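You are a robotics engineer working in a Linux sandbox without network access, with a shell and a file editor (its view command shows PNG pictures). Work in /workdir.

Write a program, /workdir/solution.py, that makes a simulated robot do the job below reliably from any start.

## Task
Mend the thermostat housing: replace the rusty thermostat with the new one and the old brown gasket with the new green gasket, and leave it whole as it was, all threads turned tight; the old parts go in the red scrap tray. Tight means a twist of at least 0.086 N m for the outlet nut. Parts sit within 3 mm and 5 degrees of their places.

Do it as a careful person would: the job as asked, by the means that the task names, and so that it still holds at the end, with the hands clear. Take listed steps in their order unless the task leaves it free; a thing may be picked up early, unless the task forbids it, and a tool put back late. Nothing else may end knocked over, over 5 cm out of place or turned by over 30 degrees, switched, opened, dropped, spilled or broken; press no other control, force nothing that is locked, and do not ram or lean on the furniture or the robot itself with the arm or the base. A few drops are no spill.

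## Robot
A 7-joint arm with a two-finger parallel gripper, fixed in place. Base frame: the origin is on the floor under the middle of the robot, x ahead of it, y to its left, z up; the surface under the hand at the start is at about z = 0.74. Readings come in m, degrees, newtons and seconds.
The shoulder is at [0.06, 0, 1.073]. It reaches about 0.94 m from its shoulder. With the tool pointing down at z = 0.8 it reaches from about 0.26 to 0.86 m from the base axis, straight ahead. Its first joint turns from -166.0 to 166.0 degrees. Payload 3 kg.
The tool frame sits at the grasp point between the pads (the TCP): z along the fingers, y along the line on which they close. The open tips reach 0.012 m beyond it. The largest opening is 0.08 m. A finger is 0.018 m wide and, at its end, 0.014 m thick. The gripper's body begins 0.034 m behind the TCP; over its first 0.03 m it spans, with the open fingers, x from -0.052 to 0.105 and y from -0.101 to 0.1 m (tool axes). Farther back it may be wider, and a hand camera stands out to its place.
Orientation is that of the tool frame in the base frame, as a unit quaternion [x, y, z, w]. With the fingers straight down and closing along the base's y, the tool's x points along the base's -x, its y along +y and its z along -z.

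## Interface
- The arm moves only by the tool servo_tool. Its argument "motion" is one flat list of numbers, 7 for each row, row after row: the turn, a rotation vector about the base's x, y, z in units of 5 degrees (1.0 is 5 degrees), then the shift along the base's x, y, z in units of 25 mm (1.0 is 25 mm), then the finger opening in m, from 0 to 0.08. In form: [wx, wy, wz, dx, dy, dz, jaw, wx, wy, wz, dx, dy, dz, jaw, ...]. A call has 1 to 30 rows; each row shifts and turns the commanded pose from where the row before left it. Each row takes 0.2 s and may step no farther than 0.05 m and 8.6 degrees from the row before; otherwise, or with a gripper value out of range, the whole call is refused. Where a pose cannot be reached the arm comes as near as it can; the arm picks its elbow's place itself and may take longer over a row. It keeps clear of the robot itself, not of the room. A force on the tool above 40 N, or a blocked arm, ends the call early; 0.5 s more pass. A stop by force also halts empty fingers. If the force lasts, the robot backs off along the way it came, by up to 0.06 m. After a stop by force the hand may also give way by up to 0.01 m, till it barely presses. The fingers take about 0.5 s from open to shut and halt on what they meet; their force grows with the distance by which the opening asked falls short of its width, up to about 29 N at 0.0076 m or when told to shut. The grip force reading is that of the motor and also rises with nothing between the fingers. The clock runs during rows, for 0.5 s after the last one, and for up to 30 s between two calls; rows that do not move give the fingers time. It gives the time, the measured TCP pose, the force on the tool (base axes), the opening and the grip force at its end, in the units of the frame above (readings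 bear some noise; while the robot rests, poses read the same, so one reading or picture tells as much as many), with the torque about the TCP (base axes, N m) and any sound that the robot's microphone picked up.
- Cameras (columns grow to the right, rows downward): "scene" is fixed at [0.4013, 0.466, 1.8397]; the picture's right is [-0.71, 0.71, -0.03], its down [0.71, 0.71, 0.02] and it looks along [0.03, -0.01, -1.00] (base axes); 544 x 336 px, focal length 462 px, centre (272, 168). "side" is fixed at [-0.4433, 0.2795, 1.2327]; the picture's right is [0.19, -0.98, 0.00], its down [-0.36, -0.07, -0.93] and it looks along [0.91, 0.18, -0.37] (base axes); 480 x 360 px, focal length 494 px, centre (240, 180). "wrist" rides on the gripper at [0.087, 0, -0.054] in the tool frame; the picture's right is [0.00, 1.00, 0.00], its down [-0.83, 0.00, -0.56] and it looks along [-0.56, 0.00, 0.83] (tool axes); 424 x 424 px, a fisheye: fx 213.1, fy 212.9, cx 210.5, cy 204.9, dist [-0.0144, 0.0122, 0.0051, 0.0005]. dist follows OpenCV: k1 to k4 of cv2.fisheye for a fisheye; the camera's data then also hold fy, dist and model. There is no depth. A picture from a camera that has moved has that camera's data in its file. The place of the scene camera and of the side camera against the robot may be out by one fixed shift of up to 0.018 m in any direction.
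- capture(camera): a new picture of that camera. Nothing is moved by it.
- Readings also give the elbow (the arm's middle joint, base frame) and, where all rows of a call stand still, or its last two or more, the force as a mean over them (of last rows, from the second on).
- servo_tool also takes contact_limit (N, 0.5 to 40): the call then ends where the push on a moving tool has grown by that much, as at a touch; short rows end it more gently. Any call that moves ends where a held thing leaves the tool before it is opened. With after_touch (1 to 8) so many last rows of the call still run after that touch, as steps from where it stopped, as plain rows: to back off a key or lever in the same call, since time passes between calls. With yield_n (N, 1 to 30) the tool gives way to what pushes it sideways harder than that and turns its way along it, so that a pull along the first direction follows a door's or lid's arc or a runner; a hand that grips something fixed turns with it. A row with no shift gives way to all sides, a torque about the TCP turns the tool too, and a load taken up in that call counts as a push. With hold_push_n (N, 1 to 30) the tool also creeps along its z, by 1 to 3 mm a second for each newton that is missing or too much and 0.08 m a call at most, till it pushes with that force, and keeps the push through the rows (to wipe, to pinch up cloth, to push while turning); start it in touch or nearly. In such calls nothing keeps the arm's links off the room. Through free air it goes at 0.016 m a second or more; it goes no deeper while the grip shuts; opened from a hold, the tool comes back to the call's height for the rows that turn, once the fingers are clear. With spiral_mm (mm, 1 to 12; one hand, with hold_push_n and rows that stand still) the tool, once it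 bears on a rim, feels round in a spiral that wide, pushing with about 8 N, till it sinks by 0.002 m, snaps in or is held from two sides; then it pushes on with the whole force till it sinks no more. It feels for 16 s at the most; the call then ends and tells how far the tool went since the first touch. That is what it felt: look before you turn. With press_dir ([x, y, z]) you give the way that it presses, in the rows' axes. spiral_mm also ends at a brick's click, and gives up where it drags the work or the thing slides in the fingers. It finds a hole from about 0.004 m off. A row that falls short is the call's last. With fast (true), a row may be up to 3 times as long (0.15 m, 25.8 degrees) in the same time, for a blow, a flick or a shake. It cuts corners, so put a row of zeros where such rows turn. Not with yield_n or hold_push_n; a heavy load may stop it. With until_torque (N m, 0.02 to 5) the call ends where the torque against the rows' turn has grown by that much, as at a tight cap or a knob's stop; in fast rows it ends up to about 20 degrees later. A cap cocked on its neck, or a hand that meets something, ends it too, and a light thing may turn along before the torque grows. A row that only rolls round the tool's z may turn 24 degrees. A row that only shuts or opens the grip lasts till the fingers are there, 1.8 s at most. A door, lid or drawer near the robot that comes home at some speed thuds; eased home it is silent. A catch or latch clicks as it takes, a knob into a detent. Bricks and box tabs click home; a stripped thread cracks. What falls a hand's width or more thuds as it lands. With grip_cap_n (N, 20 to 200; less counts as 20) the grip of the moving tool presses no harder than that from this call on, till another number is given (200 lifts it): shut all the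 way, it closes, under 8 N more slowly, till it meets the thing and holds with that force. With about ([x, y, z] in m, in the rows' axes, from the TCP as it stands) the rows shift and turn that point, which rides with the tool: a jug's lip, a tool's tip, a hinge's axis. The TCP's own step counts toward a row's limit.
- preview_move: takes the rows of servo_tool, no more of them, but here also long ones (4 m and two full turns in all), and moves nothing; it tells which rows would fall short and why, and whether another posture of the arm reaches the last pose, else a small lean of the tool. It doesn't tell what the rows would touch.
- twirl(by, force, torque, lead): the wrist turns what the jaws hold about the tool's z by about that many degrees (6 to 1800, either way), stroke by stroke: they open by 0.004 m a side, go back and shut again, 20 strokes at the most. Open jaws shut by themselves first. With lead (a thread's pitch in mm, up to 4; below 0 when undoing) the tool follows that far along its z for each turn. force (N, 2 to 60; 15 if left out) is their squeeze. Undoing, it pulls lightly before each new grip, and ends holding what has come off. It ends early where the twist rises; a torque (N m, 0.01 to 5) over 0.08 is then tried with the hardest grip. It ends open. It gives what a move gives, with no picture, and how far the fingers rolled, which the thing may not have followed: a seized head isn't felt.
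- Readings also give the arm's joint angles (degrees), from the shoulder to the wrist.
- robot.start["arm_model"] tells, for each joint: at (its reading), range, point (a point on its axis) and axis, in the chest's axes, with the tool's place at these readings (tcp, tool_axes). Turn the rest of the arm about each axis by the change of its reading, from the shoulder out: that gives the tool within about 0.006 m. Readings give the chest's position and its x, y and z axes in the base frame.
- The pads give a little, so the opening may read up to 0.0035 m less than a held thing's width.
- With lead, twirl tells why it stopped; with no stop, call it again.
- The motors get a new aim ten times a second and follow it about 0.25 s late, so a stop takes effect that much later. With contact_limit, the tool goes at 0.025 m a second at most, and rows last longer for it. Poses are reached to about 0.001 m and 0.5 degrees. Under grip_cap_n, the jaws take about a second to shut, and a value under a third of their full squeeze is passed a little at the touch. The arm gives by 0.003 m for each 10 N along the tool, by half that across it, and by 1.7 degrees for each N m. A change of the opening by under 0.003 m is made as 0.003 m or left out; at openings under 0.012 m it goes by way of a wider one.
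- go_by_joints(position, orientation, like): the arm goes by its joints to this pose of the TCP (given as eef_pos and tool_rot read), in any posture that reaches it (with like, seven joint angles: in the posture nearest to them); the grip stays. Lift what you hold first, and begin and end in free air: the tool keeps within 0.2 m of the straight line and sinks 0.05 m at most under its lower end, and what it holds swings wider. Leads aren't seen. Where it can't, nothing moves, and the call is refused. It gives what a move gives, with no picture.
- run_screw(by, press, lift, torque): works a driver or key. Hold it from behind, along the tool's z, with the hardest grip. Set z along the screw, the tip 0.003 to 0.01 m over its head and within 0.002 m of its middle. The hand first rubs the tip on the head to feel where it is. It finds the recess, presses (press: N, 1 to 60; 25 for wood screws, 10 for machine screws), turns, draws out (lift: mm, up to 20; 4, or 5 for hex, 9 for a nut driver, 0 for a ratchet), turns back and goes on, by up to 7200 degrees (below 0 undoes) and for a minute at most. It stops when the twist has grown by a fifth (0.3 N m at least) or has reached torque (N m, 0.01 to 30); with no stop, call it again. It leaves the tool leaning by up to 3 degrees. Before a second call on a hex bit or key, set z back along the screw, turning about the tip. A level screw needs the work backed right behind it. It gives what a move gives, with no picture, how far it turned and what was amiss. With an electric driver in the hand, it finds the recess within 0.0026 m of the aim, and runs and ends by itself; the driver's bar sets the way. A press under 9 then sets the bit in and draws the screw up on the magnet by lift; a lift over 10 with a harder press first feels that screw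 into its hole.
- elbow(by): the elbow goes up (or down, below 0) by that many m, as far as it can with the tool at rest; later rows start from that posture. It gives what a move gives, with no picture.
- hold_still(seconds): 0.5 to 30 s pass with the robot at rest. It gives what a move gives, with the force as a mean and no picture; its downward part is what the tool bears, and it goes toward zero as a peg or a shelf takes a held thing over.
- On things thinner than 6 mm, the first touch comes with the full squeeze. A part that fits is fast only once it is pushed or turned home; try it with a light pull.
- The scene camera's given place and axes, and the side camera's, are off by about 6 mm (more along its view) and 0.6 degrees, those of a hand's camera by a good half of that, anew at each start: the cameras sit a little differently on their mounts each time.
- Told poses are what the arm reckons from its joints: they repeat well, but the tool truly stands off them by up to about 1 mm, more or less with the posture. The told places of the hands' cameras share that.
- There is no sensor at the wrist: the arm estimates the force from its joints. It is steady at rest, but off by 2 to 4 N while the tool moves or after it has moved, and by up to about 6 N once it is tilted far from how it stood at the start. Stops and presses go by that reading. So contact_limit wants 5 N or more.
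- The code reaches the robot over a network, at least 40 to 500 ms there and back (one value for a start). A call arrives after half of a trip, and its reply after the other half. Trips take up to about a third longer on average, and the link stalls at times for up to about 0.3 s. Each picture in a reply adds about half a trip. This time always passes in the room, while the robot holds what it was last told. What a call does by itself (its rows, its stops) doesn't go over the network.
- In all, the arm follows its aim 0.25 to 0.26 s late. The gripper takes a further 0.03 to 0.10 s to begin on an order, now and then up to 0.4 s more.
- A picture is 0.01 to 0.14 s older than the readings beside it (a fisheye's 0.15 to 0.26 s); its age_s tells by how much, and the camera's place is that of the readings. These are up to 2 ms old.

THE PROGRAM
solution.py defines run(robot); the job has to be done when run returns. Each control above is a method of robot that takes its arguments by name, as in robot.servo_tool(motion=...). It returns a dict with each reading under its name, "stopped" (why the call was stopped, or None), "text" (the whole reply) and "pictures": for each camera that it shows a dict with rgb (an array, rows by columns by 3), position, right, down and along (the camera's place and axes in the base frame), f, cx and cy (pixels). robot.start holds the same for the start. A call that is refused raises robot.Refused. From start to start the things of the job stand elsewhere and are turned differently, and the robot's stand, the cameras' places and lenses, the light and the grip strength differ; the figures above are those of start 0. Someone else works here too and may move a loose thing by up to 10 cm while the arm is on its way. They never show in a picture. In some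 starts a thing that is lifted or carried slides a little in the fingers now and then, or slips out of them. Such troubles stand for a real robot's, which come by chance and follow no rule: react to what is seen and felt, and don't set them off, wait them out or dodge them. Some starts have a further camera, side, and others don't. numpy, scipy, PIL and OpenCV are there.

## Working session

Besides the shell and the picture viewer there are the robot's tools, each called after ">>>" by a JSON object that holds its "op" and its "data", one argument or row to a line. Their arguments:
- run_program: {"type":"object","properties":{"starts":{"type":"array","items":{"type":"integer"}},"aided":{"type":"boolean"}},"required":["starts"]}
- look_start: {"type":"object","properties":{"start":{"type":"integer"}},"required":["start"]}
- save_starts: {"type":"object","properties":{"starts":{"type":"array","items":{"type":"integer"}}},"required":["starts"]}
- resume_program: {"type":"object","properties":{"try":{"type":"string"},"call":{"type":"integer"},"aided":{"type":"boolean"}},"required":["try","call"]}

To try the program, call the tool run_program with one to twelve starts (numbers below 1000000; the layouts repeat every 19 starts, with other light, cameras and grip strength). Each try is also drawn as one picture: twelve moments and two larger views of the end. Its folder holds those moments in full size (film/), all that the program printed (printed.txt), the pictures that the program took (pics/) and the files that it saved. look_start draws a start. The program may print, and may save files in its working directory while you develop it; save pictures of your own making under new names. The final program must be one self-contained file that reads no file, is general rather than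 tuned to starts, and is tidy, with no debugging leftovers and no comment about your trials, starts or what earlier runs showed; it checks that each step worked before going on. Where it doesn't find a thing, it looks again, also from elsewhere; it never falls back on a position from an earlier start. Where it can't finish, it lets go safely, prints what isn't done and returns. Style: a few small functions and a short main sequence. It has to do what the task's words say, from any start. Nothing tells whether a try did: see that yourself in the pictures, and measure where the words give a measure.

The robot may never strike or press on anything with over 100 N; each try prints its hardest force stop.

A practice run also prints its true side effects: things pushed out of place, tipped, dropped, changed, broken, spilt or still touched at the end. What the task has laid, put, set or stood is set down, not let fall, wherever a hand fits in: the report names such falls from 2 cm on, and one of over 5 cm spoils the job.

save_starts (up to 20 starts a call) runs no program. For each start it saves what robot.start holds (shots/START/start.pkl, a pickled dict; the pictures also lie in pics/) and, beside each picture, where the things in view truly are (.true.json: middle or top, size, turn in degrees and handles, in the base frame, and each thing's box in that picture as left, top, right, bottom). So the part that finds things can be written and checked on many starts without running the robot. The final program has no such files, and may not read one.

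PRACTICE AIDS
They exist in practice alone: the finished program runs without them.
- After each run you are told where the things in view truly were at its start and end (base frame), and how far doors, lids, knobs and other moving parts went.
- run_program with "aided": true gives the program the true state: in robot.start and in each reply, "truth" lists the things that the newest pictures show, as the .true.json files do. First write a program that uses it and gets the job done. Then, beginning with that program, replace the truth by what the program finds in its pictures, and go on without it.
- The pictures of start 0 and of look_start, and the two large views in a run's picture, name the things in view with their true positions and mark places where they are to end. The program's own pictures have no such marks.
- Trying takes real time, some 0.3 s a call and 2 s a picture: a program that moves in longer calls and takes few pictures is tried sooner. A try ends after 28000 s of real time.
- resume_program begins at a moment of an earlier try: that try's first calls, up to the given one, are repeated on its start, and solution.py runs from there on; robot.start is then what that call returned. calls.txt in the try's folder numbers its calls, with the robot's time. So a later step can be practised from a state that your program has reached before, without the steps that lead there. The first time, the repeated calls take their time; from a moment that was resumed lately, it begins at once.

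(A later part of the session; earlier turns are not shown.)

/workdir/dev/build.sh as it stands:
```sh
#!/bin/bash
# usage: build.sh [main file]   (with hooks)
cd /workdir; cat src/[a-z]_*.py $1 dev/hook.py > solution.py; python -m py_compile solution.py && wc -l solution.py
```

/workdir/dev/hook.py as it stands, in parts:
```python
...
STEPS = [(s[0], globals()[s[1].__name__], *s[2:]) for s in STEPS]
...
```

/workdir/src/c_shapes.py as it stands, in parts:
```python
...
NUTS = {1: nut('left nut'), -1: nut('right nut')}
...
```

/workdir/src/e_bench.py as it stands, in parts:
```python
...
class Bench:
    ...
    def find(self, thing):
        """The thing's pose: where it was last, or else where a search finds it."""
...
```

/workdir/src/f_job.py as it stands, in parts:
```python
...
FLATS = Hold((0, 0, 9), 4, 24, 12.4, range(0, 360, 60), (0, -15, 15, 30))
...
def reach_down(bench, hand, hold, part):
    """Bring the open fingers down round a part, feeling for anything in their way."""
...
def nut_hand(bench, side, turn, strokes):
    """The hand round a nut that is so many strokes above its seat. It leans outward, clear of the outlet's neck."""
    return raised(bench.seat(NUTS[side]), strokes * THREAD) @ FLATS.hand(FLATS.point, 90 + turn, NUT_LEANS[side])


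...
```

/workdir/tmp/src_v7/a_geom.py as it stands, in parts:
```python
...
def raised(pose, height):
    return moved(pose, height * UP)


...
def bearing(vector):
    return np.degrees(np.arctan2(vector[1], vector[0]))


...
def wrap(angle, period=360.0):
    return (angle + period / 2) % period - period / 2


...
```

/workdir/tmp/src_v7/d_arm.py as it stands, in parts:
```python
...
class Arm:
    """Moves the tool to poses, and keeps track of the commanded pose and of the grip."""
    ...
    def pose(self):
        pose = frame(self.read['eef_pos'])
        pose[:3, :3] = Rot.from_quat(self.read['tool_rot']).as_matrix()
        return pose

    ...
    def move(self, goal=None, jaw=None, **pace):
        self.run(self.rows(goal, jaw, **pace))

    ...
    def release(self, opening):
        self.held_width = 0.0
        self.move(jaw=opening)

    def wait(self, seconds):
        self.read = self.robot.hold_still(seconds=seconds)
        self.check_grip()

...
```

```bash
cd /workdir && cat src/d_arm.py && cat tmp/res_main.py
```

```text
# ---------------------------------------------------------------- the arm

BEND, BEND_BACK = 9, -28  # the wrist's least bend in degrees: as a rule, and where nothing else will do


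class Mishap(Exception):
    """A step went wrong in a way that another try may mend."""


class FellShort(Mishap):
    def __init__(self):
        super().__init__('the arm fell short of its goal')


class Stuck(Exception):
    """The job cannot be finished."""


def hand_at(xyz, yaw, pitch=0.0):
    """The tool's pose with the fingers down. At yaw 0 they close along y; pitch lifts the camera's side."""
    return frame(xyz, yaw, 180 + pitch)


def fingers(hand, gap, solids):
    return [(solid, hand @ frame(yaw=yaw) @ frame((0, gap / 2, 0))) for yaw in (0, 180) for solid in solids]


class Arm:
    """Moves the tool to poses, and keeps track of the commanded pose and of the grip."""

    def __init__(self, robot):
        self.robot, self.read = robot, robot.start
        self.shoulder = np.add(robot.start['chest position'], robot.start['arm_model']['point'][1])
        self.aim, self.jaw, self.held_width = self.pose, 0.08, 0.0

    @property
    def pose(self):
        pose = frame(self.read['eef_pos'])
        pose[:3, :3] = Rot.from_quat(self.read['tool_rot']).as_matrix()
        return pose

    @property
    def gap(self):
        return self.read['finger_gap']

    def twist(self, hand):
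        """The hand's yaw against the line from the shoulder, counted the way the last joint turns."""
        return wrap(bearing(hand[:3, 1]) - 90 - bearing(hand[:3, 3] - self.shoulder) - 30) + 30

    def posture(self, hand):
        """For a pose of the hand: the distance from shoulder to wrist, and the wrist's bend in degrees."""
        flange = hand[:3, 3] - 0.207 * hand[:3, 2] - self.shoulder
        along = flange @ hand[:3, 2]
        across = np.sqrt(flange @ flange - along ** 2) - 0.088
        stretch = np.hypot(across, along)
        forearm = np.arccos(min((0.0476 + stretch ** 2) / (0.7856 * stretch), 1))
        return stretch, np.degrees(np.arctan2(across, along) - forearm) - 12.1

    def strain(self, hand, least_bend=BEND):
        """The cost of a pose: small unless the arm nears its full stretch, a straight wrist or the end of its twist."""
        (stretch, bend), twist = self.posture(hand), self.twist(hand)
        if not (0.22 < stretch < 0.707 and bend > least_bend and -112 < twist < 192 and np.hypot(*hand[:2, 3]) > 0.3):
            return np.inf
        return 0.008 * max(22 - bend, 0) + 5 * max(stretch - 0.69, 0) + 2e-4 * abs(twist - 30)

    def between(self, start, goal, step, turn):
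        """Poses from start to goal, about a step and a turn apart and kept off the robot's body."""
        yaws = [self.twist(hand) + bearing(hand[:3, 3] - self.shoulder) for hand in (start, goal)]
        first, last = [Rot.from_matrix((frame(yaw=-yaw) @ hand)[:3, :3]) for yaw, hand in zip(yaws, (start, goal))]
        lean = (last * first.inv()).as_rotvec(degrees=True)
        count = max(apart(start, goal) / step, np.linalg.norm(lean + (yaws[1] - yaws[0]) * UP) / turn, 0.5)
        nearest = min(0.42, np.hypot(*start[:2, 3]), np.hypot(*goal[:2, 3]))
        poses = [start]
        for share in np.linspace(0, 1, int(np.ceil(count)) + 1)[1:]:
            pose = frame(start[:3, 3] + share * (goal - start)[:3, 3], yaws[0] + share * (yaws[1] - yaws[0]))
            pose[:3, :3] = pose[:3, :3] @ (Rot.from_rotvec(share * lean, degrees=True) * first).as_matrix()
            poses.append(moved(pose, max(nearest - np.hypot(*pose[:2, 3]), 0) * heading(bearing(pose[:3, 3]))))
        return poses

    def within_reach(self, hand):
        """The pose, drawn toward the robot as far as the arm's length asks."""
        return moved(hand, -1.2 * max(self.posture(hand)[0] - 0.709, 0) * heading(bearing(hand[:3, 3])))

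    def row(self, start, goal, share=1.0):
        turn = Rot.from_matrix(goal[:3, :3] @ start[:3, :3].T).as_rotvec(degrees=True)
        return [*(share * turn / 5), *(share * (goal - start)[:3, 3] / 0.025), self.jaw]

    def rows(self, goal=None, jaw=None, step=0.03, turn=7.5):
        """The rows that lead on from the commanded pose to the goal."""
        self.jaw = self.jaw if jaw is None else jaw
        poses = self.between(self.aim, self.aim if goal is None else goal, step, turn)
        self.aim = poses[-1]
        return [self.row(start, end) for start, end in zip(poses, poses[1:])]

    def run(self, rows, **options):
        """Run rows. Returns whether they ended at a touch; any other stop, or a lost part, is a mishap."""
        for first in range(0, len(rows), 30):
            motion = [float(number) for row in rows[first:first + 30] for number in row]
            self.read = self.robot.servo_tool(motion=motion, **options)
            short = 'out of reach' in self.read['text']
            if short or self.read['stopped']:
                self.aim = self.pose
                break
        self.check_grip()
        if self.read['stopped'] and 'contact_limit' not in options:
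            raise Mishap(self.read['stopped'])
        if short:
            raise FellShort
        return bool(self.read['stopped'])

    def check_grip(self):
        if self.gap < self.held_width / 2:
            self.held_width = 0.0
            raise Mishap('the part slipped out of the fingers')

    def move(self, goal=None, jaw=None, **pace):
        self.run(self.rows(goal, jaw, **pace))

    def touch(self, goal, step=0.0015):
        """Go slowly toward the goal. Returns whether something was met on the way."""
        return self.run(self.rows(goal, step=step), contact_limit=6)

    def correction(self):
        """A row that takes up most of the gap between the measured and the wanted pose."""
        if apart(self.pose, self.aim) > 0.015:
            self.aim = self.pose
            raise FellShort
        return [self.row(self.pose, self.aim, 0.8)]

    def settle(self):
        """Bring the free hand exactly to the wanted pose."""
        for _ in range(4):
            error = np.array(self.row(self.pose, self.aim))
            if np.abs(error[:3]).max() * 5 < 0.25 and np.abs(error[3:6]).max() * 0.025 < 0.3 * MM:
                break
            self.run(self.correction())

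    def unwind(self, height):
        """If the elbow or the wrist has turned over, rise to that height and take up the usual posture."""
        joints, out = self.read['joint angles'], bearing(self.pose[:3, 3] - self.shoulder)
        if abs(joints[2]) < 85 and abs(joints[4]) < 110 and joints[5] > 0:
            return
        for _ in range(20):
            with contextlib.suppress(FellShort):
                self.move(raised(self.aim, height - self.aim[2, 3]), step=0.02)
            if self.pose[2, 3] > height - 0.03:
                hand = hand_at(0.5 * heading(out) + height * UP, out)
                self.read = self.robot.go_by_joints(position=hand[:3, 3].tolist(), like=[out, -15, 0, 135, 0, 55, 0],
                                                    orientation=Rot.from_matrix(hand[:3, :3]).as_quat().tolist())
                self.aim = self.pose
                return self.check_grip()

    def release(self, opening):
        self.held_width = 0.0
        self.move(jaw=opening)

    def wait(self, seconds):
        self.read = self.robot.hold_still(seconds=seconds)
        self.check_grip()

    def picture(self):
        """A picture from the hand, taken once the arm has come to rest."""
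        self.wait(0.5)
        return self.robot.capture(camera='wrist')['pictures']['wrist']


def restore(bench):
    st = _ST[0]
    things = {t.name: t for t in [HOUSING, OUTLET, OLD_GASKET, NEW_GASKET, OLD_THERMOSTAT, NEW_THERMOSTAT, *NUTS.values(), TRAY, REST, LEAFLET]}
    n = st['n']; bench.bare = np.unpackbits(np.frombuffer(st['bare'], np.uint8))[:n * n].reshape(n, n) > 0
    bench.corner, bench.mount, bench.table = np.array(st['corner']), np.array(st['mount']), st['table']
    bench.places = {things[k]: np.array(p) for k, p in st['places'].items()}; bench.arm.jaw = st['jaw']
    return True
import pickle, base64, zlib
_ST = pickle.loads(zlib.decompress(base64.b64decode(b'eJy1mn+MFsUZx9/tnvdWorxaCUqI2Qu2FiQQ0Zi0pWWBlqwNtsZY21qD5r1j+eEdd/jee8GzpbvXQg/bN0L1LS3UQGqTBpuClkpjjfFdUKtWagVR47XoynmHnC28aWn7nr7Z7f6cnZnn2Z07UvYP8u7OZ2a+z3eenZ2Zw2z5yf75ueBaUd1YnV25oKOrp6Ozqi3+aXvwtCIVq8svrkjt/r8t7cWSXl1649W583otFiO2kJDrQiQvRgpNIaI6QsRwhYjrmgJCcl1bjIhCkl23IUDyriuKuiBGFNcVGWO4rsgYjxAYI/mInYnIPpJtTN5Hso0p+Eh21IqPZEet+kh21IYYCQjXyiCkELEzEDlEsozJh0iWMYUQyYpacYV6VVeo13CFeiMiQ68UI+kDKcdIekiFGEkfJYUgZhqiEsQWI6lRGwRJi5rEnB61nCBpUecnhaQZU6AQE0cUCrFwRKUQG0cMCknxjiJSjJFoBI9aphE86jyDmBhSYBALQ1QGsTHEYBA0aoZAM0YWI2xAqHdsQKh3Cotg3vGIKQoI807iEVsUM+ZdnkegMQUegcbwASHGqDwCjTEAAowBBDQGIrwxlHPvphhD2WKmGEPFHCvnjUlibsa/eWMMColbTJXSIGPBGkONUJ3wrDGUWpvkhZ3WikU8Yo2hbSFON9JaScJjjUm0NBOTWGMS5xpUhRTn6lS3Jo7YlHgrHUGNSRC/JmpMggT9Y8YQxKFvmxmImoU0GSdRJOweM4YgdQaxMCS0Is/ccYjFtFLHEJNBaGPUGMkxEVFRk9fVYWtQCMnLJtsvlVSkn6jz+DbxbgZ5FIZwKURUDlkIEZdDDIBQs3KDiS9BlORRk6sC+wmjzAOEmbe5B/z4+JfJdsyZH1wWhrDfB5ttlvfNv+qsfESKb4wEEIbwjZEBwrbiYGs3VovL6HdQxKRnrGkoYnEzFjeI/mVzcw2HOIZvDN0icLfp9dGgbDFhKw3vd1POROpeiw7MFto62y9OqsRvET0iFru2iN9F+qnJ5k5sCzsiDFKHiMONaewcbQs3GgjS4EYj7khhHhUEiM0tl+KI4t53B6MWW9AsuIkvRoKY1DfEZ51rWXO3hkMS3VlS0hMxdzAckqjRUGOTde7Z8IERCw16Ym05EzZLYsuFjQFbYmlm1J7J5b9NpDlxicUhFpFGpjO+FZNIs2PH+LRMpJmxTAxRyS+/J4fPXDNG4uELNdGDb8WNxqmk1DlbiF/kPZVtLiDfOom4Elx8zPHA8GtLKiBfXIGWgiBOJM1kCPbtC/vlVp/U2zrsVzdcsIalEv6gHywihbLFK7YlKIWK2fE6qSfJiAXkr5UbeegKM8Uq4ftlp7ZS92xzFBduMxK1th+dCqVIHIJIkSHCS6GcixflnCvsDIWfw1HmRhsEsIejECf0iJfCZEt4wxPMRJxDpTAJNYBKYT4KL6AI2HDCHecEELAnzXRu4gjYt6pixABIRs6lIkgrplALQGBEYIMMrQMIHICs7E5DwOlD5k7cv8ZdJGFYY+oGkg0coiKIyupQEEQBCEgYNmoL+3MBG7WVRxKGW1PL2HEJQOAby4QULLaykaBfMytqJ+gXIHTGNALEyjKmjrciAQTIzfEIcr5GhdTIoUHTyIe4L+xhLOoLexiLI3QrtixE6mIk+O5la2lOACkIEcdHrEzExT6wyCwEDxUNHoGHigCBh4oAgdlwLs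hEzh2BMYbDQ8AYo6mIjHEb/OQLjAm2Z9nGhNuzzJAcOPmaHNKAB8h81OuhNXzUbRBBTtZ5BDlZVzkEefP5VrLnDzxqBOFDQhAwkMA6GDVEBJ8K73pduBRycteKEMRcHkGGiM865K8sPGJDxFuVM4iFIQ0GMSGiujaDQMLLBYu15RwRU4REi+EMc3NePQEiuU0mHRD/JbfBpAPivxx+QLL8l7m5wYRIPli2ZMZccE1FiLAfHBwxBIgiNlc1JBGiuIwtzY9hyCDjv4J05P6FQQwTIq/tZhDsEztA2+ItaBHEos11P0IR7l2DiGIKEZXfDViwFR6BrUwVt9ICT0PhZfxfEFeI8PPuBBD7nDri5ZpMYbUidVe/coVUae3oKXXrpeqK6mytdnTba7+/rv82rfa7DweOfWZrXa9csK6nr7scli67/+rti55+XFO/Pnbo4NDKlzX15l2HV0lfPqnVDlw3fvs9G9/Waq9ccmD35iPf19RXNz35/v6l73ktlIvtXXpVU0/uNbpuOHZ9pXV9V7FD7w3+21t+TU9f79ru1X4Hfh/q6M4fPdF26X+12uivHrv3wmWXa7FgTR1aOD59560b9JCLiqMKDYobPjl97jtfWxNw5GlSXI9/RHpSOFBB1yuXlPp6y/1t5TV6aV1Pb7lYJrJPzHjmxZcfbtVqYx33L73n0zJV/cjBjR/NG9kWyo6LSYWEO/XC1tuGbiqKZR+e0vxC8ZZJyJ7S07WybXWxt1Mngmv2gs07lnT+Uqt9sGPPkhdn3UdVfOkXRx9clDsVCo6LSYWEGzt06uDQFiNN8Jkw7XzBLSND+quTEHzRhmJZL7X19JW7Esnq6K4D678lP+WlxiOD1xffPEunxufGH9oz/FaUGlExqZBww8Mt1lXfu0bo8VjrK4t+vGvmJCR/vEtfVW7r7qPkfmfg7IKx+Z7c5wYe3N//B6ram/atj89svz2SGxWTCgk3Mv3zh15/+DdiuXcoiz+xr3USci8srV29htP7ycMXbfvu81rt5Iy3bjjWT6fw33a0brp42opQb1xMKiTciacXdpwuf1Ws95t3bHnvpR9OQm++Sy+uopPh78Zne+b9fJNWO35l/6yRkb1UrePtp9+ec3xuqDYuJhUS7oO7Lpu53HryPMwTU3o7SsX1beVSsT+xd+uSv+7985VeOvz2H48uf3YnVfFPt6iPjWoPROkQFZMKCTd27xtHTq/713kQXEimtLaS3kslxc+mdy7edqen+tGr5g6uPUrVtg1H0jtXRqqjYlKBGo5VGw+7R8+eD5u79Q3cvKaO/nqzOWPzLk/w9v3//kH+n/QkceMD0wb2DEWCo2JSIeGGT0izxwbnCwWfqhvb+2/61CQET/UFI1+PkfHiI7MG53kefHHON+bMvZsW/aVlN+9bcEXQSS0uJhXMRPTxLdc8886ZgDOhBjIZv9/443+mSgsmLrqvIt9d3OB9vp+4711t37Rv9xXn/w8pM6oV')))
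_init = Arm.__init__
def _init2(self, robot):
    if 'arm_model' not in robot.start: robot.start['arm_model'] = dict(point=[[0.06, 0, 0]] * 2)
    _ST.sort(key=lambda st: abs(st['clock'] - robot.start['clock']))
    STEPS[:] = [('restore', restore)] + STEPS[_ST[0]['a']:_ST[0]['b']]
    _init(self, robot)
Arm.__init__ = _init2


def measure(bench):
    arm = bench.arm
    for side in (1, -1):
        bench.find(NUTS[side])
        reach_down(bench, nut_hand(bench, side, 30, 1), FLATS, NUTS[side])
        for jaw in (FLATS.opening, 0.0, FLATS.opening, 0.0):
            arm.move(jaw=FLATS.opening); arm.move(nut_hand(bench, side, 30, 1)); arm.move(jaw=jaw); out = []
            for turn in range(26, -31, -4):
                arm.move(nut_hand(bench, side, turn, 1)); arm.wait(1.0)
                out.append('%.2f/%.1f' % (arm.read['moment'][2], 1000 * arm.gap))
            print(side, 'shut' if jaw == 0 else 'open', arm.read['grasp_force'], *out)
        arm.release(FLATS.opening); arm.move(raised(arm.aim, 0.03), step=0.012)
    return True
_init3 = Arm.__init__
def _init4(self, robot):
    _init3(self, robot); STEPS.append(('measure', measure))
Arm.__init__ = _init4
```

```bash
cd /workdir && tail -5 runs/035_start62/calls.txt | cut -c1-200 && dev/res.sh 035_start62:914:13:13 && cat >> tmp/res_main.py <<'P'


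def measure(bench):
    arm = bench.arm
    for side in (1, -1):
        bench.find(NUTS[side])
        reach_down(bench, nut_hand(bench, side, 30, 1), FLATS, NUTS[side])
        for jaw, limit in ((FLATS.opening, 0.09), (0.0, 0.09), (FLATS.opening, 0.15), (0.0, 0.15), (0.0, 0.2), (0.0, 0.3), (0.0, 0.4)):
            arm.move(jaw=FLATS.opening); arm.move(nut_hand(bench, side, 30, 1)); arm.move(jaw=jaw); arm.wait(1.0)
            start, m0, g0 = arm.pose, arm.read['moment'][2], arm.gap
            rows = arm.rows(nut_hand(bench, side, -30, 1), turn=2.1)
            arm.read = arm.robot.servo_tool(motion=[float(n) for r in rows for n in r], until_torque=limit)
            arm.aim = arm.pose
            turned = wrap(bearing(arm.pose[:3, 1]) - bearing(start[:3, 1]))
            print(side, 'shut' if jaw == 0 else 'open', limit, 'grip', arm.read['grasp_force'], 'turned %.1f' % turned, 'gap %.1f -> %.1f' % (1000 * g0, 1000 * arm.gap), 'm %.2f -> %.2f' % (m0, arm.read['moment'][2]), arm.read['stopped'])
        arm.release(FLATS.opening); arm.move(raised(arm.aim, 0.03), step=0.012)
    return True
_init3 = Arm.__init__
def _init4(self, robot):
    _init3(self, robot); STEPS.append(('measure', measure))
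Arm.__init__ = _init4
P
dev/build.sh tmp/res_main.py
```

```text
912 1635.3 s servo_tool
913 1636.7 s hold_still
914 1637.0 s capture
915 1639.0 s servo_tool
916 1641.5 s servo_tool
1807 solution.py
1828 solution.py
```

>>> {"op": "resume_program", "data": {
  "try": "035_start62",
  "call": 914,
  "aided": true
}}

```text
start 62: the program ran to its end; ended at 1845 s after 108 calls; force stops 0; side effects: none; picture: runs/039_start62/film.png
truly, at the start (base frame, m): new thermostat middle [0.546, 0.48, 0.765], turned 52.0 degrees; new green gasket middle [0.726, 0.389, 0.749], turned 180.0 degrees; water outlet middle [0.41, 0.552, 0.85], turned -45.0 degrees; outlet nut middle [0.373, 0.588, 0.829], turned -45.0 degrees; outlet nut middle [0.447, 0.515, 0.829], turned -45.0 degrees; old brown gasket middle [0.403, 0.544, 0.819], turned -45.0 degrees; red scrap tray inside top [0.205, 0.757, 0.744], turned -45.0 degrees
truly, at the end (base frame, m): new thermostat middle [0.409, 0.552, 0.805], turned 135.0 degrees; new green gasket middle [0.403, 0.543, 0.819], turned -45.0 degrees; water outlet middle [0.409, 0.552, 0.85], turned -45.0 degrees; outlet nut middle [0.373, 0.588, 0.829], turned -58.0 degrees; outlet nut middle [0.447, 0.515, 0.829], turned 123.0 degrees; rusty thermostat middle [0.253, 0.71, 0.769], turned -90.0 degrees; old brown gasket middle [0.174, 0.788, 0.753], turned 30.0 degrees; red scrap tray inside top [0.205, 0.757, 0.744], turned -45.0 degrees; thermostat rest middle [0.516, 0.389, 0.756], turned -45.0 degrees; leaflet middle [0.56, 0.757, 0.873], turned -29.0 degrees; red scrap tray middle [0.205, 0.757, 0.755], turned -45.0 degrees
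1 open 0.09 grip 0.1 turned -1.7 gap 23.8 -> 23.8 m -0.20 -> -0.20 stopped in row 3: the torque grew by the amount asked; the commanded pose is now the measured one
1 shut 0.09 grip 20.8 turned -13.5 gap 13.6 -> 12.6 m -0.19 -> -0.12 stopped in row 9: the torque grew by the amount asked; the commanded pose is now the measured one
1 open 0.15 grip 0.1 turned -59.7 gap 23.4 -> 23.4 m -0.05 -> -0.18 None
1 shut 0.15 grip 20.5 turned -13.1 gap 13.6 -> 12.6 m -0.15 -> -0.05 stopped in row 8: the torque grew by the amount asked; the commanded pose is now the measured one
1 shut 0.2 grip 21.1 turned -21.9 gap 13.6 -> 13.3 m -0.11 -> 0.01 stopped in row 12: the torque grew by the amount asked; the commanded pose is now the measured one
1 shut 0.3 grip 20.6 turned -14.8 gap 13.3 -> 12.9 m -0.22 -> 0.03 stopped in row 8: the torque grew by the amount asked; the commanded pose is now the measured one
1 shut 0.4 grip 21.2 turned -60.3 gap 13.6 -> 13.3 m -0.19 -> -0.16 None
-1 open 0.09 grip 0.1 turned -59.8 gap 24.1 -> 24.1 m 0.05 -> -0.01 None
-1 shut 0.09 grip 20.8 turned -7.4 gap 13.3 -> 12.6 m -0.09 -> -0.10 stopped in row 5: the torque grew by the amount asked; the commanded pose is now the measured one
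-1 open 0.15 grip 0.1 turned -3.5 gap 24.5 -> 24.5 m -0.10 -> -0.02 stopped in row 3: the torque grew by the amount asked; the commanded pose is now the measured one
-1 shut 0.15 grip 20.7 turned -59.9 gap 12.9 -> 13.3 m 0.11 -> -0.15 None
-1 shut 0.2 grip 21.3 turned -9.5 gap 13.3 -> 12.6 m -0.31 -> -0.12 stopped in row 6: the torque grew by the amount asked; the commanded pose is now the measured one
-1 shut 0.3 grip 21.0 turned -59.6 gap 13.3 -> 13.3 m 0.00 -> -0.07 None
-1 shut 0.4 grip 21.0 turned -59.7 gap 13.3 -> 13.3 m -0.09 -> -0.19 None
The thermostat and the gasket are replaced, both nuts are tight and the old parts lie in the tray.
```

```bash
cd /workdir && cp -r src tmp/src_v8 && dev/build.sh && cat dev/hook.py | head -80
```

```text
1788 solution.py


# ======== development hooks (not part of the final program)
import pickle as _pk, time as _t, traceback as _tb
_LOG = open('log.txt', 'w'); _S = dict(n=0, calls=0, depth=0, clock=0, truth=None, bench=None)
def _log(*a): print('%4d %6.1f' % (_S['calls'], _S['clock']), ' ' * _S['depth'], *a, file=_LOG, flush=True)
def _f(x):
    if isinstance(x, np.ndarray) and x.shape == (4, 4):
        t = tilt(x)
        return '<%.1f %.1f %.1f y%.1f t%.1f>' % (*(x[:3, 3] * 1000), bearing(x[:3, 0]), t)
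    if isinstance(x, Thing): return x.name.replace(' ', '_')
    if isinstance(x, View): return 'v%d' % getattr(x, 'n', -1)
    if isinstance(x, (float, np.floating)): return '%.4g' % x
    if isinstance(x, (list, tuple)): return '[' + ' '.join(_f(y) for y in x[:4]) + (' ..%d' % len(x) if len(x) > 4 else '') + ']'
    if isinstance(x, np.ndarray): return _f(list(x.ravel()))
    if isinstance(x, (str, int, bool, type(None), np.bool_)): return str(x)
    return ''
def _trace(owner, name, enter=True):
    fn = getattr(owner, name) if owner else globals()[name]
    def wrapped(*a, **k):
        args = ' '.join(_f(x) for x in a)
        if enter: _log('>', name, args)
        _S['depth'] += 1; t = _t.process_time()
        try: r = fn(*a, **k)
        except Exception as e:
            _S['depth'] -= 1; _log('!', name, type(e).__name__, e); raise
        _S['depth'] -= 1
        if r is not None or not enter: _log('=', name, '' if enter else args, '->', _f(r), '(%.1fs)' % (_t.process_time() - t))
        return r
    if owner: setattr(owner, name, wrapped)
    else: globals()[name] = wrapped
_look = Bench.look
def _look2(self, hand=None):
    v = _look(self, hand); v.n = _S['n']; _S['n'] += 1; _S['bench'] = self
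    _pk.dump(dict(pictures={'wrist': _S['pic']}, reading={k: x for k, x in self.arm.read.items() if k != 'pictures'}, truth=_S['truth'] or [], mount=self.mount, table=self.table, call=_S['calls'], jaw=self.arm.jaw, width=self.arm.held_width,
                  places={t.name: p for t, p in self.places.items()}, load=self.load and (self.load[0].name, self.load[2])), open('v%d.pkl' % v.n, 'wb'))
    _log('look', 'v%d' % v.n, _f(self.arm.pose), 'gap', self.arm.gap)
    return v
Bench.look = _look2
class _Robot:
    def __init__(s, r): s.r = r; s.start = r.start; s.Refused = r.Refused
    def __getattr__(s, name):
        def call(**k):
            r = getattr(s.r, name)(**k); _S['calls'] += 1; _S['clock'] = r.get('clock', _S['clock']); _S['truth'] = r.get('truth')
            if name == 'capture': _S['pic'] = list(r['pictures'].values())[0]
            odd = [l for l in r['text'].split('\n') if any(w in l for w in ('sound', 'short', 'reach', 'hear', 'limit'))]
            if r['stopped'] or odd: _log('  stop:', (r['stopped'] or '')[:70], r.get('eef_pos'), 'F', r.get('wrist_force'), 'gap', r.get('finger_gap'), *[l[:150] for l in odd if l not in (r['stopped'] or '')])
            elif k.get('fast') and 0.011 < r['finger_gap'] < 0.016: _log('.stroke.m', r['finger_gap'], r['moment'], r['grasp_force'], r['wrist_force'])
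            elif 'wrist_force' in r and np.abs(r['wrist_force']).max() > 14: _log('  force:', r['eef_pos'], r['wrist_force'])
            return r
        return call
for _n in ('sightings',): _trace(Bench, _n, False)
for _n in ('search', 'inspect'): _trace(Bench, _n)
for _n in ('find_housing', 'calibrate', 'survey', 'pick', 'put', 'lower', 'unscrew', 'start_thread', 'run_down', 'shed', 'recover', 'take_off_nut', 'take_off_outlet', 'scrap', 'withdraw', 'fit', 'fit_nut'):
    if _n in globals(): _trace(None, _n)
for _n in ('plan_pick', 'comes_off', 'strokes_up'):
    if _n in globals(): _trace(None, _n, False)
_ih = in_hand
_tr = track
def track(*a, **k):
    r = _tr(*a, **k); _S.setdefault('m', []).append(r[0]); return r
def in_hand(bench, *spread):
    g = bench.load[2]; _S['m'] = []; v = _ih(bench, *spread); d = bench.load[2] @ inverse(g)
    _log('in_hand match %.2f' % _S['m'][0], 'wide %.2f' % max(_S['m'][1:]) if len(_S['m']) > 1 else '', 'shift', (1000 * (bench.load[2] - g)[:3, 3]).round(1), 'turn', Rot.from_matrix(d[:3, :3]).as_rotvec(degrees=True).round(1))
    return v
_sb = stays_behind
def stays_behind(*a):
    r = _sb(*a); _log('stays_behind', a[2:], r, np.round(_S['m'][-2:], 2)); return r
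_st = stroke
def stroke(bench, side, way, strokes, *more):
    a = bench.arm; e = (1000 * (a.pose - a.aim)[:3, 3]).round(1); r = _st(bench, side, way, strokes, *more)
    _log('.stroke', strokes, r, 'e0', e, 'e1', (1000 * (a.pose - a.aim)[:3, 3]).round(1), 'gap', a.gap, 'F', a.read['wrist_force'], 'J7', a.read['joint angles'][6])
    return r
STEPS = [(s[0], globals()[s[1].__name__], *s[2:]) for s in STEPS]
_run = run
def run(robot):
    try: _run(_Robot(robot))
    except Exception: _log(_tb.format_exc()); print('CRASH', _tb.format_exc()[-300:])
    b = _S['bench']
    if b: _pk.dump(dict(bare=b.bare, corner=b.corner, mount=b.mount, places={t.name: p for t, p in b.places.items()}), open('bench.pkl', 'wb'))
```

>>> {"op": "run_program", "data": {
  "starts": [66,67,68,69,70,71,72,73,74,75,76,77],
  "aided": true
}}

```text
start 66: the program ran to its end; ended at 1498 s after 947 calls; force stops 0; side effects: none; picture: runs/040_start66/film.png
truly, at the start (base frame, m): new thermostat middle [0.508, 0.559, 0.765], turned -94.0 degrees; new green gasket middle [0.735, 0.152, 0.749], turned -3.0 degrees; water outlet middle [0.516, 0.445, 0.85], turned -45.0 degrees; outlet nut middle [0.479, 0.482, 0.829], turned -45.0 degrees; old brown gasket middle [0.509, 0.438, 0.819], turned -45.0 degrees; red scrap tray inside top [0.311, 0.651, 0.744], turned -45.0 degrees
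truly, at the end (base frame, m): new thermostat middle [0.516, 0.446, 0.805], turned -45.0 degrees; new green gasket middle [0.509, 0.439, 0.819], turned -45.0 degrees; water outlet middle [0.516, 0.446, 0.85], turned -45.0 degrees; outlet nut middle [0.479, 0.482, 0.829], turned 7.0 degrees; rusty thermostat middle [0.357, 0.604, 0.769], turned -180.0 degrees; old brown gasket middle [0.28, 0.682, 0.753], turned 30.0 degrees; red scrap tray inside top [0.311, 0.651, 0.744], turned -45.0 degrees; red scrap tray middle [0.311, 0.651, 0.755], turned -45.0 degrees
The thermostat and the gasket are replaced, both nuts are tight and the old parts lie in the tray.

start 67: the program ran to its end; ended at 1356 s after 867 calls; force stops 0; side effects: none; picture: runs/040_start67/film.png
truly, at the start (base frame, m): new thermostat middle [0.34, 0.558, 0.765], turned -129.0 degrees; new green gasket middle [0.657, 0.222, 0.749], turned 77.0 degrees; water outlet middle [0.445, 0.516, 0.85], turned -45.0 degrees; outlet nut middle [0.409, 0.553, 0.829], turned -45.0 degrees; outlet nut middle [0.482, 0.479, 0.829], turned -45.0 degrees; old brown gasket middle [0.438, 0.509, 0.819], turned -45.0 degrees; red scrap tray inside top [0.24, 0.721, 0.744], turned -45.0 degrees; thermostat rest middle [0.552, 0.354, 0.756], turned -45.0 degrees
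truly, at the end (base frame, m): new thermostat middle [0.445, 0.516, 0.805], turned 135.0 degrees; new green gasket middle [0.439, 0.508, 0.819], turned -45.0 degrees; water outlet middle [0.445, 0.516, 0.85], turned -45.0 degrees; outlet nut middle [0.409, 0.553, 0.829], turned 71.0 degrees; outlet nut middle [0.482, 0.479, 0.829], turned 11.0 degrees; rusty thermostat middle [0.287, 0.675, 0.769], turned -60.0 degrees; old brown gasket middle [0.209, 0.753, 0.753], turned 30.0 degrees; red scrap tray inside top [0.24, 0.722, 0.744], turned -45.0 degrees; red scrap tray middle [0.24, 0.722, 0.755], turned -45.0 degrees; leaflet middle [0.691, 0.589, 0.873], turned -50.0 degrees
The thermostat and the gasket are replaced, both nuts are tight and the old parts lie in the tray.

start 68: the program ran to its end; ended at 1358 s after 898 calls; force stops 0; side effects: none; picture: runs/040_start68/film.png
truly, at the start (base frame, m): new thermostat middle [0.628, 0.39, 0.765], turned 45.0 degrees; new green gasket middle [0.719, 0.253, 0.749], turned 147.0 degrees; water outlet middle [0.445, 0.516, 0.85], turned -45.0 degrees; outlet nut middle [0.409, 0.553, 0.829], turned -45.0 degrees; outlet nut middle [0.482, 0.479, 0.829], turned -45.0 degrees; old brown gasket middle [0.438, 0.509, 0.819], turned -45.0 degrees; red scrap tray inside top [0.24, 0.721, 0.744], turned -45.0 degrees
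truly, at the end (base frame, m): new thermostat middle [0.445, 0.516, 0.805], turned 135.0 degrees; new green gasket middle [0.439, 0.508, 0.819], turned -45.0 degrees; water outlet middle [0.445, 0.516, 0.85], turned -45.0 degrees; outlet nut middle [0.409, 0.553, 0.829], turned 72.0 degrees; outlet nut middle [0.482, 0.479, 0.829], turned 12.0 degrees; rusty thermostat middle [0.288, 0.674, 0.769], turned -60.0 degrees; old brown gasket middle [0.209, 0.753, 0.753], turned 30.0 degrees; red scrap tray inside top [0.24, 0.722, 0.744], turned -45.0 degrees; red scrap tray middle [0.24, 0.722, 0.755], turned -45.0 degrees
The thermostat and the gasket are replaced, both nuts are tight and the old parts lie in the tray.

start 69: the program ran to its end; ended at 1461 s after 896 calls; force stops 0; side effects: none; picture: runs/040_start69/film.png
truly, at the start (base frame, m): new thermostat middle [0.644, 0.265, 0.765], turned -162.0 degrees; new green gasket middle [0.541, -0.271, 0.749], turned -23.0 degrees; water outlet middle [0.63, 0.15, 0.85], turned -90.0 degrees; outlet nut middle [0.63, 0.202, 0.829], turned -90.0 degrees; outlet nut middle [0.63, 0.098, 0.829], turned -90.0 degrees; old brown gasket middle [0.619, 0.15, 0.819], turned -90.0 degrees; red scrap tray inside top [0.63, 0.44, 0.744], turned -90.0 degrees; thermostat rest middle [0.59, -0.04, 0.756], turned -90.0 degrees
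truly, at the end (base frame, m): new thermostat middle [0.631, 0.15, 0.805], turned -90.0 degrees; new green gasket middle [0.619, 0.151, 0.819], turned -90.0 degrees; water outlet middle [0.629, 0.15, 0.85], turned -90.0 degrees; outlet nut middle [0.63, 0.202, 0.829], turned -89.0 degrees; outlet nut middle [0.63, 0.098, 0.829], turned -29.0 degrees; rusty thermostat middle [0.631, 0.373, 0.769], turned -60.0 degrees; old brown gasket middle [0.63, 0.484, 0.753], turned -30.0 degrees; red scrap tray inside top [0.63, 0.44, 0.744], turned -90.0 degrees; red scrap tray middle [0.63, 0.44, 0.755], turned -90.0 degrees
The thermostat and the gasket are replaced, both nuts are tight and the old parts lie in the tray.

start 70: the program ran to its end; ended at 1446 s after 869 calls; force stops 0; side effects: none; picture: runs/040_start70/film.png
truly, at the start (base frame, m): new thermostat middle [0.598, 0.478, 0.765], turned 88.0 degrees; new green gasket middle [0.671, 0.303, 0.749], turned 42.0 degrees; water outlet middle [0.445, 0.516, 0.85], turned -45.0 degrees; outlet nut middle [0.409, 0.553, 0.829], turned -45.0 degrees; outlet nut middle [0.482, 0.479, 0.829], turned -45.0 degrees; old brown gasket middle [0.438, 0.509, 0.819], turned -45.0 degrees; red scrap tray inside top [0.24, 0.721, 0.744], turned -45.0 degrees; red scrap tray middle [0.24, 0.721, 0.755], turned -45.0 degrees
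truly, at the end (base frame, m): new thermostat middle [0.446, 0.516, 0.805], turned 135.0 degrees; new green gasket middle [0.439, 0.509, 0.819], turned -45.0 degrees; water outlet middle [0.445, 0.516, 0.85], turned -45.0 degrees; outlet nut middle [0.409, 0.553, 0.829], turned 69.0 degrees; outlet nut middle [0.482, 0.479, 0.829], turned 11.0 degrees; rusty thermostat middle [0.287, 0.675, 0.769], turned -150.0 degrees; old brown gasket middle [0.209, 0.754, 0.753], turned 30.0 degrees; red scrap tray inside top [0.24, 0.722, 0.744], turned -45.0 degrees; red scrap tray middle [0.24, 0.722, 0.755], turned -45.0 degrees
The thermostat and the gasket are replaced, both nuts are tight and the old parts lie in the tray.

start 71: the program ran to its end; ended at 1549 s after 934 calls; force stops 0; side effects: none; picture: runs/040_start71/film.png
truly, at the start (base frame, m): new thermostat middle [0.636, 0.485, 0.765], turned -63.0 degrees; new green gasket middle [0.76, 0.32, 0.749], turned -107.0 degrees; water outlet middle [0.481, 0.552, 0.85], turned -45.0 degrees; outlet nut middle [0.444, 0.588, 0.829], turned -45.0 degrees; outlet nut middle [0.518, 0.515, 0.829], turned -45.0 degrees; old brown gasket middle [0.473, 0.544, 0.819], turned -45.0 degrees; red scrap tray inside top [0.276, 0.757, 0.744], turned -45.0 degrees; thermostat rest middle [0.587, 0.389, 0.756], turned -45.0 degrees
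truly, at the end (base frame, m): new thermostat middle [0.482, 0.551, 0.805], turned -45.0 degrees; new green gasket middle [0.474, 0.544, 0.819], turned -45.0 degrees; water outlet middle [0.481, 0.551, 0.85], turned 135.0 degrees; outlet nut middle [0.444, 0.588, 0.829], turned 75.0 degrees; outlet nut middle [0.518, 0.515, 0.829], turned 17.0 degrees; rusty thermostat middle [0.323, 0.709, 0.769], turned -60.0 degrees; old brown gasket middle [0.245, 0.787, 0.753], turned 30.0 degrees; red scrap tray inside top [0.276, 0.757, 0.744], turned -45.0 degrees; red scrap tray middle [0.276, 0.757, 0.755], turned -45.0 degrees; leaflet middle [0.561, 0.8, 0.873], turned -49.0 degrees
The thermostat and the gasket are replaced, both nuts are tight and the old parts lie in the tray.

start 72: the program ran to its end; ended at 1345 s after 876 calls; force stops 0; side effects: none; picture: runs/040_start72/film.png
truly, at the start (base frame, m): new thermostat middle [0.41, 0.248, 0.765], turned -43.0 degrees; new green gasket middle [0.652, 0.23, 0.749], turned 118.0 degrees; water outlet middle [0.445, 0.516, 0.85], turned -45.0 degrees; outlet nut middle [0.482, 0.479, 0.829], turned -45.0 degrees; old brown gasket middle [0.438, 0.509, 0.819], turned -45.0 degrees; red scrap tray inside top [0.24, 0.721, 0.744], turned -45.0 degrees
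truly, at the end (base frame, m): new thermostat middle [0.446, 0.517, 0.805], turned -45.0 degrees; new green gasket middle [0.438, 0.509, 0.819], turned -45.0 degrees; water outlet middle [0.446, 0.516, 0.85], turned -45.0 degrees; outlet nut middle [0.409, 0.553, 0.829], turned 70.0 degrees; outlet nut middle [0.482, 0.479, 0.829], turned 11.0 degrees; rusty thermostat middle [0.288, 0.674, 0.769], turned 0.0 degrees; old brown gasket middle [0.209, 0.753, 0.753], turned 30.0 degrees; red scrap tray inside top [0.24, 0.721, 0.744], turned -45.0 degrees; red scrap tray middle [0.24, 0.721, 0.755], turned -45.0 degrees; leaflet middle [0.633, 0.698, 0.873], turned -34.0 degrees
The thermostat and the gasket are replaced, both nuts are tight and the old parts lie in the tray.

start 73: the program ran to its end; ended at 1393 s after 870 calls; force stops 0; side effects: none; picture: runs/040_start73/film.png
truly, at the start (base frame, m): new thermostat middle [0.598, 0.467, 0.765], turned -174.0 degrees; new green gasket middle [0.556, 0.195, 0.749], turned -55.0 degrees; water outlet middle [0.445, 0.516, 0.85], turned -45.0 degrees; outlet nut middle [0.409, 0.553, 0.829], turned -45.0 degrees; outlet nut middle [0.482, 0.479, 0.829], turned -45.0 degrees; old brown gasket middle [0.438, 0.509, 0.819], turned -45.0 degrees; red scrap tray inside top [0.24, 0.721, 0.744], turned -45.0 degrees
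truly, at the end (base frame, m): new thermostat middle [0.446, 0.516, 0.805], turned 135.0 degrees; new green gasket middle [0.438, 0.509, 0.819], turned -45.0 degrees; water outlet middle [0.445, 0.516, 0.85], turned -45.0 degrees; outlet nut middle [0.409, 0.553, 0.829], turned 70.0 degrees; outlet nut middle [0.482, 0.479, 0.829], turned 11.0 degrees; rusty thermostat middle [0.287, 0.674, 0.769], turned -120.0 degrees; old brown gasket middle [0.21, 0.754, 0.753], turned 30.0 degrees; red scrap tray inside top [0.24, 0.721, 0.744], turned -45.0 degrees; red scrap tray middle [0.24, 0.721, 0.755], turned -45.0 degrees; leaflet middle [0.632, 0.713, 0.873], turned -50.0 degrees
The thermostat and the gasket are replaced, both nuts are tight and the old parts lie in the tray.

start 74: the program ran to its end; ended at 1310 s after 871 calls; force stops 0; side effects: none; picture: runs/040_start74/film.png
truly, at the start (base frame, m): new thermostat middle [0.386, 0.463, 0.765], turned -60.0 degrees; new green gasket middle [0.706, 0.55, 0.749], turned 7.0 degrees; water outlet middle [0.41, 0.622, 0.85], turned -45.0 degrees; outlet nut middle [0.373, 0.659, 0.829], turned -45.0 degrees; outlet nut middle [0.447, 0.585, 0.829], turned -45.0 degrees; old brown gasket middle [0.403, 0.615, 0.819], turned -45.0 degrees; red scrap tray inside top [0.205, 0.827, 0.744], turned -45.0 degrees; thermostat rest middle [0.516, 0.46, 0.756], turned -45.0 degrees
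truly, at the end (base frame, m): new thermostat middle [0.41, 0.622, 0.805], turned -45.0 degrees; new green gasket middle [0.404, 0.614, 0.819], turned -45.0 degrees; water outlet middle [0.41, 0.622, 0.85], turned -45.0 degrees; outlet nut middle [0.373, 0.659, 0.829], turned 69.0 degrees; outlet nut middle [0.447, 0.585, 0.829], turned 9.0 degrees; rusty thermostat middle [0.278, 0.807, 0.769], turned -90.0 degrees; old brown gasket middle [0.205, 0.828, 0.753], turned 30.0 degrees; red scrap tray inside top [0.205, 0.828, 0.744], turned -45.0 degrees; red scrap tray middle [0.205, 0.828, 0.755], turned -45.0 degrees; leaflet middle [0.547, 0.887, 0.873], turned -64.0 degrees; thermostat rest middle [0.516, 0.46, 0.756], turned -45.0 degrees
The thermostat and the gasket are replaced, both nuts are tight and the old parts lie in the tray.

start 75: the program ran to its end; ended at 1588 s after 912 calls; force stops 0; side effects: none; picture: runs/040_start75/film.png
truly, at the start (base frame, m): new thermostat middle [0.797, -0.265, 0.765], turned -141.0 degrees; new green gasket middle [0.511, -0.503, 0.749], turned 48.0 degrees; water outlet middle [0.63, -0.05, 0.85], turned -90.0 degrees; outlet nut middle [0.63, 0.002, 0.829], turned -90.0 degrees; outlet nut middle [0.63, -0.102, 0.829], turned -90.0 degrees; old brown gasket middle [0.62, -0.05, 0.819], turned -90.0 degrees; red scrap tray inside top [0.63, 0.24, 0.744], turned -90.0 degrees; thermostat rest middle [0.59, -0.24, 0.756], turned -90.0 degrees
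truly, at the end (base frame, m): new thermostat middle [0.63, -0.05, 0.805], turned -90.0 degrees; new green gasket middle [0.619, -0.049, 0.819], turned -90.0 degrees; water outlet middle [0.63, -0.05, 0.85], turned -90.0 degrees; outlet nut middle [0.63, 0.002, 0.829], turned -33.0 degrees; outlet nut middle [0.63, -0.102, 0.829], turned -31.0 degrees; rusty thermostat middle [0.629, 0.175, 0.769], turned -90.0 degrees; old brown gasket middle [0.632, 0.284, 0.753], turned -31.0 degrees; red scrap tray inside top [0.63, 0.24, 0.744], turned -90.0 degrees; red scrap tray middle [0.63, 0.24, 0.755], turned -90.0 degrees; leaflet middle [0.922, 0.068, 0.873], turned -106.0 degrees
The thermostat and the gasket are replaced, both nuts are tight and the old parts lie in the tray.

start 76: the program ran to its end; ended at 1472 s after 892 calls; force stops 0; side effects: none; picture: runs/040_start76/film.png
truly, at the start (base frame, m): new thermostat middle [0.335, 0.357, 0.765], turned 130.0 degrees; new green gasket middle [0.65, 0.204, 0.749], turned 30.0 degrees; water outlet middle [0.481, 0.481, 0.85], turned -45.0 degrees; outlet nut middle [0.444, 0.518, 0.829], turned -45.0 degrees; outlet nut middle [0.518, 0.444, 0.829], turned -45.0 degrees; old brown gasket middle [0.473, 0.473, 0.819], turned -45.0 degrees; red scrap tray inside top [0.276, 0.686, 0.744], turned -45.0 degrees; thermostat rest middle [0.587, 0.318, 0.756], turned -45.0 degrees
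truly, at the end (base frame, m): new thermostat middle [0.481, 0.481, 0.805], turned 135.0 degrees; new green gasket middle [0.474, 0.474, 0.819], turned -45.0 degrees; water outlet middle [0.481, 0.48, 0.85], turned -45.0 degrees; outlet nut middle [0.444, 0.518, 0.829], turned 68.0 degrees; outlet nut middle [0.518, 0.444, 0.829], turned 10.0 degrees; rusty thermostat middle [0.323, 0.639, 0.769], turned -31.0 degrees; old brown gasket middle [0.245, 0.718, 0.753], turned 29.0 degrees; red scrap tray inside top [0.276, 0.686, 0.744], turned -45.0 degrees; red scrap tray middle [0.276, 0.686, 0.755], turned -45.0 degrees; leaflet middle [0.634, 0.681, 0.873], turned -33.0 degrees
The thermostat and the gasket are replaced, both nuts are tight and the old parts lie in the tray.

start 77: the program ran to its end; ended at 1393 s after 874 calls; force stops 0; side effects: none; picture: runs/040_start77/film.png
truly, at the start (base frame, m): new thermostat middle [0.735, -0.228, 0.765], turned 168.0 degrees; new green gasket middle [0.562, -0.385, 0.749], turned -90.0 degrees; water outlet middle [0.63, -0.05, 0.85], turned -90.0 degrees; outlet nut middle [0.63, 0.002, 0.829], turned -90.0 degrees; outlet nut middle [0.63, -0.102, 0.829], turned -90.0 degrees; rusty thermostat middle [0.63, -0.05, 0.805], turned -90.0 degrees; old brown gasket middle [0.619, -0.05, 0.819], turned -90.0 degrees; red scrap tray inside top [0.63, 0.24, 0.744], turned -90.0 degrees; thermostat rest middle [0.59, -0.24, 0.756], turned -90.0 degrees
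truly, at the end (base frame, m): new thermostat middle [0.63, -0.05, 0.805], turned -90.0 degrees; new green gasket middle [0.62, -0.051, 0.819], turned -89.0 degrees; water outlet middle [0.63, -0.05, 0.85], turned -90.0 degrees; outlet nut middle [0.63, 0.002, 0.829], turned -29.0 degrees; outlet nut middle [0.63, -0.102, 0.829], turned -27.0 degrees; rusty thermostat middle [0.629, 0.174, 0.769], turned -120.0 degrees; old brown gasket middle [0.63, 0.284, 0.753], turned -30.0 degrees; red scrap tray inside top [0.63, 0.24, 0.744], turned -90.0 degrees; red scrap tray middle [0.63, 0.24, 0.755], turned -90.0 degrees; leaflet middle [0.872, 0.075, 0.873], turned -99.0 degrees
The thermostat and the gasket are replaced, both nuts are tight and the old parts lie in the tray.
```

```bash
cd /workdir && for s in 66 67 68 69 70 71 72 73 74 75 76 77; do echo "== $s"; grep -E '^\s*[0-9]+ +[0-9.]+ +(!|> recover|> search)|thud|CRASH' runs/040_start$s/log.txt | cut -c1-170 | head -14; done
```

```text
== 66
 485  809.0   ! pick Mishap the fingers missed the new gasket
 485  809.0  ! fit Mishap the fingers missed the new gasket
 485  809.0  > recover 
 595  972.2    ! lower Mishap the part slipped out of the fingers
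 595  972.2   ! start_thread Mishap the part slipped out of the fingers
 595  972.2  ! fit_nut Mishap the part slipped out of the fingers
 595  972.2  > recover 
 598  976.5   > search  left_nut [0.3169 0.4333 0.7661]
== 67
== 68
== 69
== 70
== 71
 303  538.9    ! lower Mishap the part slipped out of the fingers
 303  538.9   ! put Mishap the part slipped out of the fingers
 303  538.9  ! take_off_outlet Mishap the part slipped out of the fingers
 303  538.9  > recover 
 306  542.4   > search  water_outlet [0.4212 0.4931 0.8582]
 342  629.0   > search  old_gasket [0.4808 0.5516 0.8098]
== 72
== 73
== 74
== 75
 433  772.8    ! lower Mishap the part slipped out of the fingers
 433  772.8   ! put Mishap the part slipped out of the fingers
 433  772.8  ! fit Mishap the part slipped out of the fingers
 433  772.8  > recover 
 436  776.9   > search  new_thermostat [0.6869 -0.1233 0.8389]
== 76
== 77
```

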